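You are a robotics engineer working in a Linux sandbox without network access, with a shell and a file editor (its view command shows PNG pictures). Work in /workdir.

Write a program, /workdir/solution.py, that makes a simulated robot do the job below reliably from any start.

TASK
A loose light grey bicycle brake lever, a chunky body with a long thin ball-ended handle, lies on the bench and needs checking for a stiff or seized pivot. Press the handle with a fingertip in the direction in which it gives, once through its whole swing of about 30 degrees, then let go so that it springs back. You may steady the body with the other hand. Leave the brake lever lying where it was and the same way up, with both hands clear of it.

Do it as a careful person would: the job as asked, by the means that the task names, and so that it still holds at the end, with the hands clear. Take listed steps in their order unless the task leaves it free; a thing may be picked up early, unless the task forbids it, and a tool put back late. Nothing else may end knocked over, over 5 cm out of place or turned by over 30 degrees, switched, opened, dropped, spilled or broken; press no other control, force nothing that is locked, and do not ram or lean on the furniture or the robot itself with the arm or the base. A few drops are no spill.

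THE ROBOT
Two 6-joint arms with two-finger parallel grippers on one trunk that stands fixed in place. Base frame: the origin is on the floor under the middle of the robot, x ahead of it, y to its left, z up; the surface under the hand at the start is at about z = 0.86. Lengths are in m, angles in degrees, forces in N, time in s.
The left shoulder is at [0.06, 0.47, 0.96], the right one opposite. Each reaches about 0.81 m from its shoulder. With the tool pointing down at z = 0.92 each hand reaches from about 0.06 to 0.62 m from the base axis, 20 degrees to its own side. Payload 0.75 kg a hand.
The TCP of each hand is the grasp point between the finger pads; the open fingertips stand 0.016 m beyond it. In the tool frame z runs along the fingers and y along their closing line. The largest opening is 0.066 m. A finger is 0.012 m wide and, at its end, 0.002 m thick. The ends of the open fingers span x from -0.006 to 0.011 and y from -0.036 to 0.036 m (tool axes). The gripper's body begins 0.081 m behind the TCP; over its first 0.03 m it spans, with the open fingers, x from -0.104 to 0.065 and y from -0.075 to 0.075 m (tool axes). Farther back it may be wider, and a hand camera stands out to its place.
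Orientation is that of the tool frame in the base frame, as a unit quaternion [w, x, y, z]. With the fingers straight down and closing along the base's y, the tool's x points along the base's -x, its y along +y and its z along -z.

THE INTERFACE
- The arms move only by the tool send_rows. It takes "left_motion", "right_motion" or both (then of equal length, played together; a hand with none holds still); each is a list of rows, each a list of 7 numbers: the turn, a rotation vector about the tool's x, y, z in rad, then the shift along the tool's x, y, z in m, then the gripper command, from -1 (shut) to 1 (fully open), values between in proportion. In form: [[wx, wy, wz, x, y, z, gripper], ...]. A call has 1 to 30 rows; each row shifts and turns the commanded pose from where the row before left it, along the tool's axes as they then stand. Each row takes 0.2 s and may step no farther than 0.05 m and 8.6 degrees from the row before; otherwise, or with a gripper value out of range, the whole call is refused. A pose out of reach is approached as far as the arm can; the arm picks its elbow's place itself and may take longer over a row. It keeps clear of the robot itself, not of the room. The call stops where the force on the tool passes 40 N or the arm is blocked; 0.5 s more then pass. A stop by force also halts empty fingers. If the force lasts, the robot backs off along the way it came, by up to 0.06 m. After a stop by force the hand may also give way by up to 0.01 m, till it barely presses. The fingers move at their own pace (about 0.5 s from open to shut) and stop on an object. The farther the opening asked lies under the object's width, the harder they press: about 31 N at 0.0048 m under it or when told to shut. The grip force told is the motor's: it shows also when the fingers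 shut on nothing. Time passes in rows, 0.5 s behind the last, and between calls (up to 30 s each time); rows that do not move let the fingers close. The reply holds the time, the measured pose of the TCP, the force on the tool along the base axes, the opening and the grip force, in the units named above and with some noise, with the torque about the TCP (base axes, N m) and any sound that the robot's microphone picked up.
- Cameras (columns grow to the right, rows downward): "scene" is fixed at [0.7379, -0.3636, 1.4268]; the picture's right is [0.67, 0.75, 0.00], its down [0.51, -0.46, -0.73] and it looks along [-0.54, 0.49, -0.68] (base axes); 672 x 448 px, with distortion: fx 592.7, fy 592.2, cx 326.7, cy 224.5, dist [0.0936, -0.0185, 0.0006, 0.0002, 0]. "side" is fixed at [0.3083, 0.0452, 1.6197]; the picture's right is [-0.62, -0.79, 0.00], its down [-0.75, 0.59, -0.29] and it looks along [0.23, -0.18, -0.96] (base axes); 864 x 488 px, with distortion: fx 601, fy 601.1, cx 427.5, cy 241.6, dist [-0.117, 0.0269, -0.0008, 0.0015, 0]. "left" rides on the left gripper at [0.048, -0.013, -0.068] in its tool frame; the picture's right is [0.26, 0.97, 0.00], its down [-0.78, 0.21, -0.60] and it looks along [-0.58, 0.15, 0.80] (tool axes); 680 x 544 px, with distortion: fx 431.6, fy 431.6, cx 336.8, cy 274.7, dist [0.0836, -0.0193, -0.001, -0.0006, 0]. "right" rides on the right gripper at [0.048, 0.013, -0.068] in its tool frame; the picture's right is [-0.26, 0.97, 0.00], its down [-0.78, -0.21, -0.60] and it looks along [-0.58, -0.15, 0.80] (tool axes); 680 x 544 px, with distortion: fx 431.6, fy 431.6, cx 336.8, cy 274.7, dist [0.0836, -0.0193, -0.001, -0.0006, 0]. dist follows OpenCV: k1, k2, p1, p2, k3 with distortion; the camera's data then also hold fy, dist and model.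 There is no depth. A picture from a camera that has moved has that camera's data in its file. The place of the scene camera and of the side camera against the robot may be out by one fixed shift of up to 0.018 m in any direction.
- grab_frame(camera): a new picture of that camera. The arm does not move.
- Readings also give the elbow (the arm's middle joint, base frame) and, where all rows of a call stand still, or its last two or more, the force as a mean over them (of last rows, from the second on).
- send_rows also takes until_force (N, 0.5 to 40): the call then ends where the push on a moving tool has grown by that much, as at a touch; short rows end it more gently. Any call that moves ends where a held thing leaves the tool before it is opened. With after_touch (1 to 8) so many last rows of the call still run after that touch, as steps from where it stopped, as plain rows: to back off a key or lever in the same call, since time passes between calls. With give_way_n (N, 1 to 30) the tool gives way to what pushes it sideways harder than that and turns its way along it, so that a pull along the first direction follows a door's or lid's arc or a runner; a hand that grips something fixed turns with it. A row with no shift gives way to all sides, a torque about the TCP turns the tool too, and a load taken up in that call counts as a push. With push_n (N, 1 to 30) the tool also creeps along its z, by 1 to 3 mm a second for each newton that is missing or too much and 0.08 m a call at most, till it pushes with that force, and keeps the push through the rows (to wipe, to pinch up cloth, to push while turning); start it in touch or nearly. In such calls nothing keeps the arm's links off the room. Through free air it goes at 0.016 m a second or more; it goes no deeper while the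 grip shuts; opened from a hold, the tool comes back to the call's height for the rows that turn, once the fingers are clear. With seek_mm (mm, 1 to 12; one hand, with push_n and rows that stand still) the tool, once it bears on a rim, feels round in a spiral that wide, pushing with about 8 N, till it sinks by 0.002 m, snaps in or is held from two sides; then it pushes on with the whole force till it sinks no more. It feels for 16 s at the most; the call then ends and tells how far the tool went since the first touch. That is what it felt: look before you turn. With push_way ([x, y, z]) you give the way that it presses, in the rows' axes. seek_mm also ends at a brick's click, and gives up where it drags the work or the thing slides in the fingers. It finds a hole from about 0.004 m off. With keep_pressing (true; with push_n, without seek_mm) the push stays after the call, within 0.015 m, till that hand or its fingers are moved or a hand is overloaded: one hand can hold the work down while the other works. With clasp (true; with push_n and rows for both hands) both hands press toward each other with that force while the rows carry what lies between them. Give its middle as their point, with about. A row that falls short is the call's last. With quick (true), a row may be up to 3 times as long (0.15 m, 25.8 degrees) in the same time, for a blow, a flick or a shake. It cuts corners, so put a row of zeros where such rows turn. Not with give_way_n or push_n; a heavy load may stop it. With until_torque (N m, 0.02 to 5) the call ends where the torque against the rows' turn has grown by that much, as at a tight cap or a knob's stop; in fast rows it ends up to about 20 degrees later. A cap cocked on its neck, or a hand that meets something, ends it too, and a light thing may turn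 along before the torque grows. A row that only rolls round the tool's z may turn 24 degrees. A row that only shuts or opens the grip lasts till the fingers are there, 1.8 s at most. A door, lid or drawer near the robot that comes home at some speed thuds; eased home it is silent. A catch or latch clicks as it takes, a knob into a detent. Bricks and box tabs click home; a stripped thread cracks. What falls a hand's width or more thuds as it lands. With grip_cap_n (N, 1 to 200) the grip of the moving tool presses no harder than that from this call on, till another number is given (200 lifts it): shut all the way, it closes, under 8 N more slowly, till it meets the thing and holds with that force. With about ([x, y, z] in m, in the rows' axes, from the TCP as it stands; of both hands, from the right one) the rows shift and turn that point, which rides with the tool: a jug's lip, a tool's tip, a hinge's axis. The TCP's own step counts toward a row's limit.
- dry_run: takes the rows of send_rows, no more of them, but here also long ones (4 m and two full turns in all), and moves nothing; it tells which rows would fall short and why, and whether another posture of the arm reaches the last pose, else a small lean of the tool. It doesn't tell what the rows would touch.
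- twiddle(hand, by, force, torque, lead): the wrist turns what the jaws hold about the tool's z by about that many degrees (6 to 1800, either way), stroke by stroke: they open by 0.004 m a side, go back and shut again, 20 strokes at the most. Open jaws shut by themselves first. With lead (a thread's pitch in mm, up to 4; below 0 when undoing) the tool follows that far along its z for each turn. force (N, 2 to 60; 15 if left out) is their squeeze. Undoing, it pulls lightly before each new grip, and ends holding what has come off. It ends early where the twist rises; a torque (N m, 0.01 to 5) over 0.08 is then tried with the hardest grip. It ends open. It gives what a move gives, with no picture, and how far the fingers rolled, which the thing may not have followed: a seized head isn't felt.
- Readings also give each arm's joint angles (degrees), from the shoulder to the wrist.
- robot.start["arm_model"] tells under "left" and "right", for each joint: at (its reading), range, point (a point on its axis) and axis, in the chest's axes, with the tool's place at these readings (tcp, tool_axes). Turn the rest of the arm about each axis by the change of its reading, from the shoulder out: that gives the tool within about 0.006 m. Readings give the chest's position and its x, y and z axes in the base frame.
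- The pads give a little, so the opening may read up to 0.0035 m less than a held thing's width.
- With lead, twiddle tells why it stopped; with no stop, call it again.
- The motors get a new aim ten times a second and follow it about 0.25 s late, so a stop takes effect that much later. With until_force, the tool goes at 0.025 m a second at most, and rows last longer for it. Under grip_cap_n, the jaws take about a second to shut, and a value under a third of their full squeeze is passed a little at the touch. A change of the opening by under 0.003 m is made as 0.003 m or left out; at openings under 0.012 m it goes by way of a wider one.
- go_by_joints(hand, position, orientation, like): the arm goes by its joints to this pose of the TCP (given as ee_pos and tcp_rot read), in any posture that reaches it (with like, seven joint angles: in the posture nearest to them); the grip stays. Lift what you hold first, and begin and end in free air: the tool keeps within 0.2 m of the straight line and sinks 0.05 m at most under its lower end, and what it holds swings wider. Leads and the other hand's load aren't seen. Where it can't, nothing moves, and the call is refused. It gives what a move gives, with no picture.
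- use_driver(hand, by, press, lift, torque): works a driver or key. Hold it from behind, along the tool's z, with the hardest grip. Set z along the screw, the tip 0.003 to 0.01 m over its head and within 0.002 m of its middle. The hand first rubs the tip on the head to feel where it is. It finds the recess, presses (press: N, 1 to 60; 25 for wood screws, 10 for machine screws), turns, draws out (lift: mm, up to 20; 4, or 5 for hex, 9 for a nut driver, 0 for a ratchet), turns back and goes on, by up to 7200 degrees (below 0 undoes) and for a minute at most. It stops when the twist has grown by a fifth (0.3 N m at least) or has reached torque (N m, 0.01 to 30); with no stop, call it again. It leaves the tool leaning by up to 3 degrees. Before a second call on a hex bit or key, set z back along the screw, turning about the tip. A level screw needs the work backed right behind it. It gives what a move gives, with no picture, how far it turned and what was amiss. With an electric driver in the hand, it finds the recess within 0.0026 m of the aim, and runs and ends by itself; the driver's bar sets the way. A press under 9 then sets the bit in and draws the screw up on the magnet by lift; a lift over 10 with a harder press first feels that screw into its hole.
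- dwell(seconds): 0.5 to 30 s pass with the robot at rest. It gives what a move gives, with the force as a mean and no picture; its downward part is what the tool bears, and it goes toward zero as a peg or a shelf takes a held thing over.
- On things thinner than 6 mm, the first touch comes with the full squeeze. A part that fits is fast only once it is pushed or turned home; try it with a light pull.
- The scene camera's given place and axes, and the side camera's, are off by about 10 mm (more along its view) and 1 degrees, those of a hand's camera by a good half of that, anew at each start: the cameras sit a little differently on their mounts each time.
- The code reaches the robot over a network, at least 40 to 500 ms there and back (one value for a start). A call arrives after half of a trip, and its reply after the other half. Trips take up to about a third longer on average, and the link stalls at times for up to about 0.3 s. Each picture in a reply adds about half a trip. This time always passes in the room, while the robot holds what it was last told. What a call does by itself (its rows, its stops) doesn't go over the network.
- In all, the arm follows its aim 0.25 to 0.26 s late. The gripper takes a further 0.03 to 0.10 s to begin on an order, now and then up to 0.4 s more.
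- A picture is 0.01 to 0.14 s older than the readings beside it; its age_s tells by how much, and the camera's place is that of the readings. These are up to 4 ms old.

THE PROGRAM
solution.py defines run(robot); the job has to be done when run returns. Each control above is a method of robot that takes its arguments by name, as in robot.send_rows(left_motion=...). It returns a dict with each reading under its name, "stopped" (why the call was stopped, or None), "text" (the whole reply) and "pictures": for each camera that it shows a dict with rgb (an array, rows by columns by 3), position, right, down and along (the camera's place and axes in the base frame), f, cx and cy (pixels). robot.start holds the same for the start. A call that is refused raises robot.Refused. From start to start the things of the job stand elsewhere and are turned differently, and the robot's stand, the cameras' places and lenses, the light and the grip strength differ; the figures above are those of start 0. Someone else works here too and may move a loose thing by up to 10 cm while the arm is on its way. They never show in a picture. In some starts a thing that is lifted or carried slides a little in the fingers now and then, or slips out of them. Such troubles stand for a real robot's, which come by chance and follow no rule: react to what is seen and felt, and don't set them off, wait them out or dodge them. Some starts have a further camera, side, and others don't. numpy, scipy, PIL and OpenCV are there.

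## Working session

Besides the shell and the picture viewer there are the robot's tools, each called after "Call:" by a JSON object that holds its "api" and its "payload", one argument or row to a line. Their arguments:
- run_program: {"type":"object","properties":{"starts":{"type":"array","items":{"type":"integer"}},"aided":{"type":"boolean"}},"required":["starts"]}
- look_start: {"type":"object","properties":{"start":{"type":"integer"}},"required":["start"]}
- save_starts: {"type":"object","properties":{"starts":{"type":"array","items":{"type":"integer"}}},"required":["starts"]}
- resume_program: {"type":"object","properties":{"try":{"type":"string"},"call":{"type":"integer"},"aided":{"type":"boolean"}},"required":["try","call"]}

Start 0 reads:
time_s: 0.0
left_ee_pos: [0.2791, 0.0804, 1.0619]
left_tcp_rot: [-0.003, 0.0, 1.0, 0.005]
left_wrist_force: [-0.5, 0.0, -0.2]
left_moment: [0.05, 0.02, -0.01]
left_width: 0.066
left_finger_force: 0.1
left_joint angles: [60.7, 18.4, 0.0, 64.7, 0.0, 97.5, 60.6]
left_elbow: [0.1341, 0.3379, 1.2261]
right_ee_pos: [0.3122, -0.1679, 1.0455]
right_tcp_rot: [-0.003, 0.0, 1.0, -0.004]
right_wrist_force: [0.6, 0.6, -0.2]
right_moment: [0.03, 0.03, 0.03]
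right_width: 0.066
right_finger_force: 0.1
right_joint angles: [50.2, 7.0, 0.0, 84.1, -0.1, 89.5, 50.1]
right_elbow: [0.1211, -0.397, 1.251]
chest position: [0.0001, -0.0002, 0.9601]
chest axes: [[1.0, 0.0, 0.0], [0.0, 1.0, 0.0], [0.0, 0.0, 1.0]]
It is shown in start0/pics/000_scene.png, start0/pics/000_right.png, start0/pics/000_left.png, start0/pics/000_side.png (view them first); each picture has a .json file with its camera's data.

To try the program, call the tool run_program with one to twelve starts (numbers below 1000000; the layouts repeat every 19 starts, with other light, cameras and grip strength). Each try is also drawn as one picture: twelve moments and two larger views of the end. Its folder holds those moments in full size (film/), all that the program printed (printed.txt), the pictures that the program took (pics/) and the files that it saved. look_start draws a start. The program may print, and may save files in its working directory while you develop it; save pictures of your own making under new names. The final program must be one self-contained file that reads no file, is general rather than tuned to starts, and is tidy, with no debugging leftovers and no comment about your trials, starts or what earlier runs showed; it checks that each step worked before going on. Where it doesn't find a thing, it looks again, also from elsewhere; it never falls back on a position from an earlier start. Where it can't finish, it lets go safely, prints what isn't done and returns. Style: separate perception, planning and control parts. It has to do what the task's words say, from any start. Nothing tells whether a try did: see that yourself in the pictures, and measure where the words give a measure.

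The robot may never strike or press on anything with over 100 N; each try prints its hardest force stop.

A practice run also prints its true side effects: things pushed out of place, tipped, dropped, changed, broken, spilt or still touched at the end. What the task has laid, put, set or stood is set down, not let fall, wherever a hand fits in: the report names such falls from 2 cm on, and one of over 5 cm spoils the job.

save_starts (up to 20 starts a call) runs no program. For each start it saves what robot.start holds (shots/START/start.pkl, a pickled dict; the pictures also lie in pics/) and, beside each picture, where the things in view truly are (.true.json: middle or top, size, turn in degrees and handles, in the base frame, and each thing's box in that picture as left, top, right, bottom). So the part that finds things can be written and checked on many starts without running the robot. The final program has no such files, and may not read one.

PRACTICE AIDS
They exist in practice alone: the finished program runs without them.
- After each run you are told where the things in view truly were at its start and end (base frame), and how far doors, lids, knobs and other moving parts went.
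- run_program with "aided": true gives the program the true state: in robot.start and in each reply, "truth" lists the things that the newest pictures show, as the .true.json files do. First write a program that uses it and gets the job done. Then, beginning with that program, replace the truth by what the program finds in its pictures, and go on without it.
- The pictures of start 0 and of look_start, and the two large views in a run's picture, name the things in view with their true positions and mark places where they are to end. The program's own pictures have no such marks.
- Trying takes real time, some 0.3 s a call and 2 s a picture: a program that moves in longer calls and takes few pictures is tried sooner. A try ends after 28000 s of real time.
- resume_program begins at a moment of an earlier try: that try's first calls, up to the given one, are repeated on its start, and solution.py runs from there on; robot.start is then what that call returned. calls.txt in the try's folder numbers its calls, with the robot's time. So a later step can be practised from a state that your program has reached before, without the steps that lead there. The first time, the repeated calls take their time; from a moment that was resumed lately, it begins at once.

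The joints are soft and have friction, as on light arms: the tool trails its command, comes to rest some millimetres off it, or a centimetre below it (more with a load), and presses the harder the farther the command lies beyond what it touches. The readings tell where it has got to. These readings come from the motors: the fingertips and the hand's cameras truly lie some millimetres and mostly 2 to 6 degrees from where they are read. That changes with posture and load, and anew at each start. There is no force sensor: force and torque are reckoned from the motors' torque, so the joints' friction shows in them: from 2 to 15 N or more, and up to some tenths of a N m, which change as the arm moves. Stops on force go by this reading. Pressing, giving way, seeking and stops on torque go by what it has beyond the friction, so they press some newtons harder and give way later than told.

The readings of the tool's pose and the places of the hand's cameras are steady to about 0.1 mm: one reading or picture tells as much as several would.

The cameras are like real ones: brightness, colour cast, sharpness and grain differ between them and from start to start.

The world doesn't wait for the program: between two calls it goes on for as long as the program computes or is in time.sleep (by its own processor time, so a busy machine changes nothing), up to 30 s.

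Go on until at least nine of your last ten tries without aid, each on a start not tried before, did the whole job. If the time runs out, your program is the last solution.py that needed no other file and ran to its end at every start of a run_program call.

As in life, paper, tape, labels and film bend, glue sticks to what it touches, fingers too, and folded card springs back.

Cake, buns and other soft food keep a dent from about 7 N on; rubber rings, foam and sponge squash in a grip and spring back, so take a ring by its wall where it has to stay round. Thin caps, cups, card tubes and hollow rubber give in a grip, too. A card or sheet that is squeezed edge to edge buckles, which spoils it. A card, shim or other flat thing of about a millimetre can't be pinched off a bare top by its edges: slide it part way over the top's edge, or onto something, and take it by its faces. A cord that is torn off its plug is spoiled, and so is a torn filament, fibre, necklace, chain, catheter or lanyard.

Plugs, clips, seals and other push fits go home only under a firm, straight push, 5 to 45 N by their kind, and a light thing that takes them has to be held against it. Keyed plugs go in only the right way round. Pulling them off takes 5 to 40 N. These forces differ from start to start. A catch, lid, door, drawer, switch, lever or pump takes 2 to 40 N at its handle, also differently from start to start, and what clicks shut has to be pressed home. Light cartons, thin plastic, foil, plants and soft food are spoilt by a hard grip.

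```bash
cd /workdir; ls -laR . | head -50; cat start0/pics/*.json
```

```text
.:
total 16
drwxr-xr-x  4 agent agent 4096 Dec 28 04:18 .
drwxr-xr-x 22 root  root  4096 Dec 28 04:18 ..
drwxr-xr-x  2 agent agent 4096 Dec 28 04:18 pics
drwxr-xr-x  3 agent agent 4096 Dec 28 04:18 start0

./pics:
total 8
drwxr-xr-x 2 agent agent 4096 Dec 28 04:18 .
drwxr-xr-x 4 agent agent 4096 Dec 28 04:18 ..

./start0:
total 12
drwxr-xr-x 3 agent agent 4096 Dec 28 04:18 .
drwxr-xr-x 4 agent agent 4096 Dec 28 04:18 ..
drwxr-xr-x 2 agent agent 4096 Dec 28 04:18 pics

./start0/pics:
total 1948
drwxr-xr-x 2 agent agent   4096 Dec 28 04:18 .
drwxr-xr-x 3 agent agent   4096 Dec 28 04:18 ..
-rw-r--r-- 1 agent agent    276 Jan  1  1970 000_left.json
-rw-r--r-- 1 agent agent 432578 Jan  1  1970 000_left.png
-rw-r--r-- 1 agent agent    280 Jan  1  1970 000_right.json
-rw-r--r-- 1 agent agent 494854 Jan  1  1970 000_right.png
-rw-r--r-- 1 agent agent    274 Jan  1  1970 000_scene.json
-rw-r--r-- 1 agent agent 408542 Jan  1  1970 000_scene.png
-rw-r--r-- 1 agent agent    275 Jan  1  1970 000_side.json
-rw-r--r-- 1 agent agent 628078 Jan  1  1970 000_side.png
{"position": [0.2318, 0.0673, 1.1284], "right": [-0.2546, 0.967, 0.0115], "down": [0.7787, 0.1979, 0.5954], "along": [0.5735, 0.1605, -0.8033], "f": 431.6, "cx": 336.8, "cy": 274.7, "fy": 431.6, "dist": [0.0836, -0.0193, -0.001, -0.0006, 0], "model": "radial", "age_s": 0.049}{"position": [0.2655, -0.1541, 1.1134], "right": [0.2569, 0.9665, -0.0088], "down": [0.7779, -0.2013, 0.5954], "along": [0.5736, -0.1598, -0.8034], "f": 431.6, "cx": 336.8, "cy": 274.7, "fy": 431.6, "dist": [0.0836, -0.0193, -0.001, -0.0006, 0], "model": "radial", "age_s": 0.041}{"position": [0.7379, -0.3636, 1.4268], "right": [0.6653, 0.7465, 0.0], "down": [0.511, -0.4554, -0.729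], "along": [-0.5442, 0.4851, -0.6845], "f": 592.7, "cx": 326.7, "cy": 224.5, "fy": 592.2, "dist": [0.0936, -0.0185, 0.0006, 0.0002, 0], "model": "radial", "age_s": 0.098}{"position": [0.3083, 0.0452, 1.6197], "right": [-0.617, -0.787, 0.0], "down": [-0.7536, 0.5908, -0.2884], "along": [0.2269, -0.1779, -0.9575], "f": 601.0, "cx": 427.5, "cy": 241.6, "fy": 601.1, "dist": [-0.117, 0.0269, -0.0008, 0.0015, 0], "model": "radial", "age_s": 0.113}
```

View /workdir/start0/pics/000_scene.png

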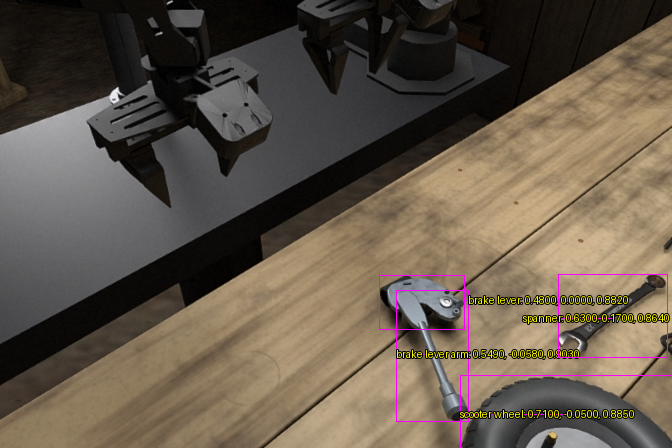

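View /workdir/start0/pics/000_right.png

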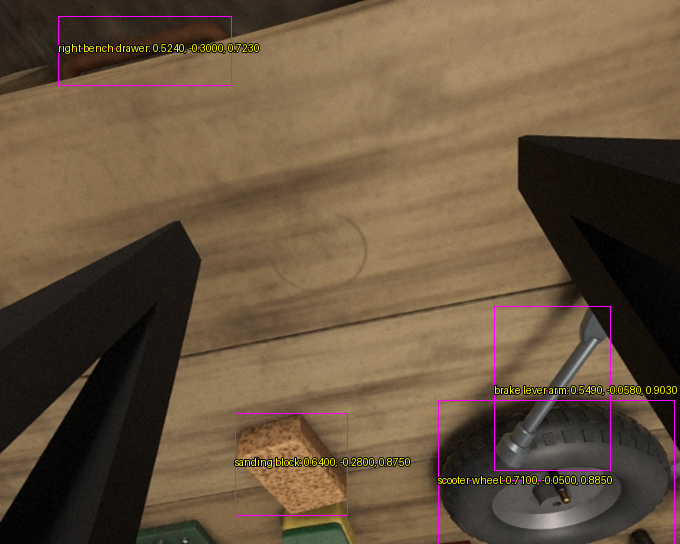

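View /workdir/start0/pics/000_left.png

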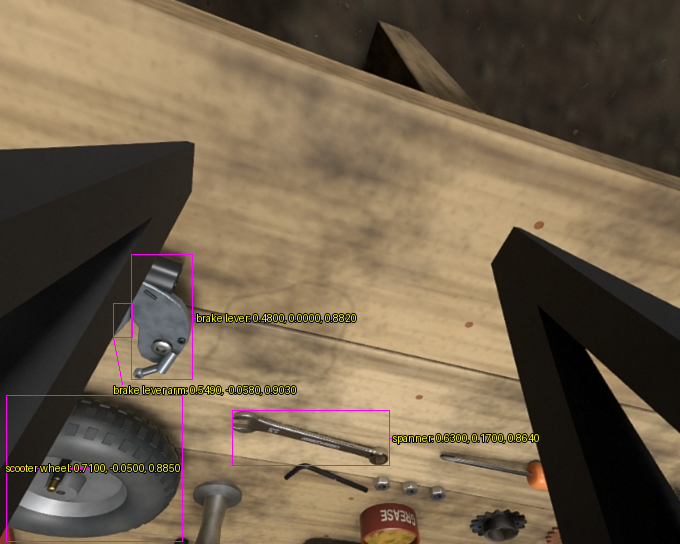

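View /workdir/start0/pics/000_side.png

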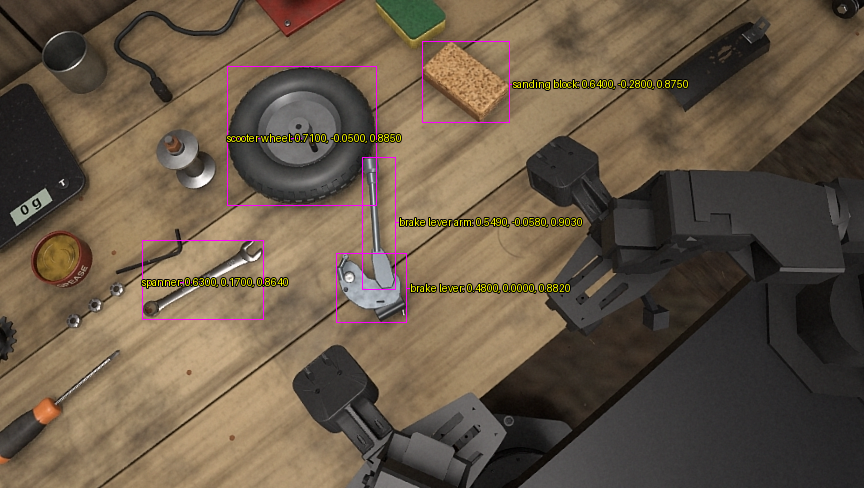

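Call:
{"api": "save_starts", "payload": {
  "starts": [0,1,2,3,4,5,6,7,8,9,10,11,12,13,14,15,16,17,18]
}}

```text
shots/0: start.pkl, pics/000_scene.true.json, pics/000_right.true.json, pics/000_left.true.json, pics/000_side.true.json
shots/1: start.pkl, pics/000_scene.true.json, pics/000_right.true.json, pics/000_left.true.json, pics/000_side.true.json
shots/2: start.pkl, pics/000_scene.true.json, pics/000_right.true.json, pics/000_left.true.json, pics/000_side.true.json
shots/3: start.pkl, pics/000_scene.true.json, pics/000_right.true.json, pics/000_left.true.json, pics/000_side.true.json
shots/4: start.pkl, pics/000_scene.true.json, pics/000_right.true.json, pics/000_left.true.json, pics/000_side.true.json
shots/5: start.pkl, pics/000_scene.true.json, pics/000_right.true.json, pics/000_left.true.json, pics/000_side.true.json
shots/6: start.pkl, pics/000_scene.true.json, pics/000_right.true.json, pics/000_left.true.json, pics/000_side.true.json
shots/7: start.pkl, pics/000_scene.true.json, pics/000_right.true.json, pics/000_left.true.json, pics/000_side.true.json
shots/8: start.pkl, pics/000_scene.true.json, pics/000_right.true.json, pics/000_left.true.json, pics/000_side.true.json
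shots/9: start.pkl, pics/000_scene.true.json, pics/000_right.true.json, pics/000_left.true.json, pics/000_side.true.json
shots/10: start.pkl, pics/000_scene.true.json, pics/000_right.true.json, pics/000_left.true.json, pics/000_side.true.json
shots/11: start.pkl, pics/000_scene.true.json, pics/000_right.true.json, pics/000_left.true.json, pics/000_side.true.json
shots/12: start.pkl, pics/000_scene.true.json, pics/000_right.true.json, pics/000_left.true.json, pics/000_side.true.json
shots/13: start.pkl, pics/000_scene.true.json, pics/000_right.true.json, pics/000_left.true.json, pics/000_side.true.json
shots/14: start.pkl, pics/000_scene.true.json, pics/000_right.true.json, pics/000_left.true.json, pics/000_side.true.json
shots/15: start.pkl, pics/000_scene.true.json, pics/000_right.true.json, pics/000_left.true.json, pics/000_side.true.json
shots/16: start.pkl, pics/000_scene.true.json, pics/000_right.true.json, pics/000_left.true.json, pics/000_side.true.json
shots/17: start.pkl, pics/000_scene.true.json, pics/000_right.true.json, pics/000_left.true.json, pics/000_side.true.json
shots/18: start.pkl, pics/000_scene.true.json, pics/000_right.true.json, pics/000_left.true.json, pics/000_side.true.json
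```

```bash
cd /workdir; ls -R shots | head -40; nproc; free -g; python3 -c "import cv2, scipy, numpy; print(cv2.__version__, scipy.__version__, numpy.__version__)"; pip list 2>/dev/null
```

```text
shots:
0
1
10
11
12
13
14
15
16
17
18
2
3
4
5
6
7
8
9

shots/0:
pics
start.pkl

shots/0/pics:
000_left.json
000_left.png
000_left.true.json
000_right.json
000_right.png
000_right.true.json
000_scene.json
000_scene.png
000_scene.true.json
000_side.json
000_side.png
000_side.true.json

shots/1:
2
               total        used        free      shared  buff/cache   available
Mem:               3           0           3           0           0           3
Swap:              0           0           0
4.12.0 1.16.1 2.3.5
```

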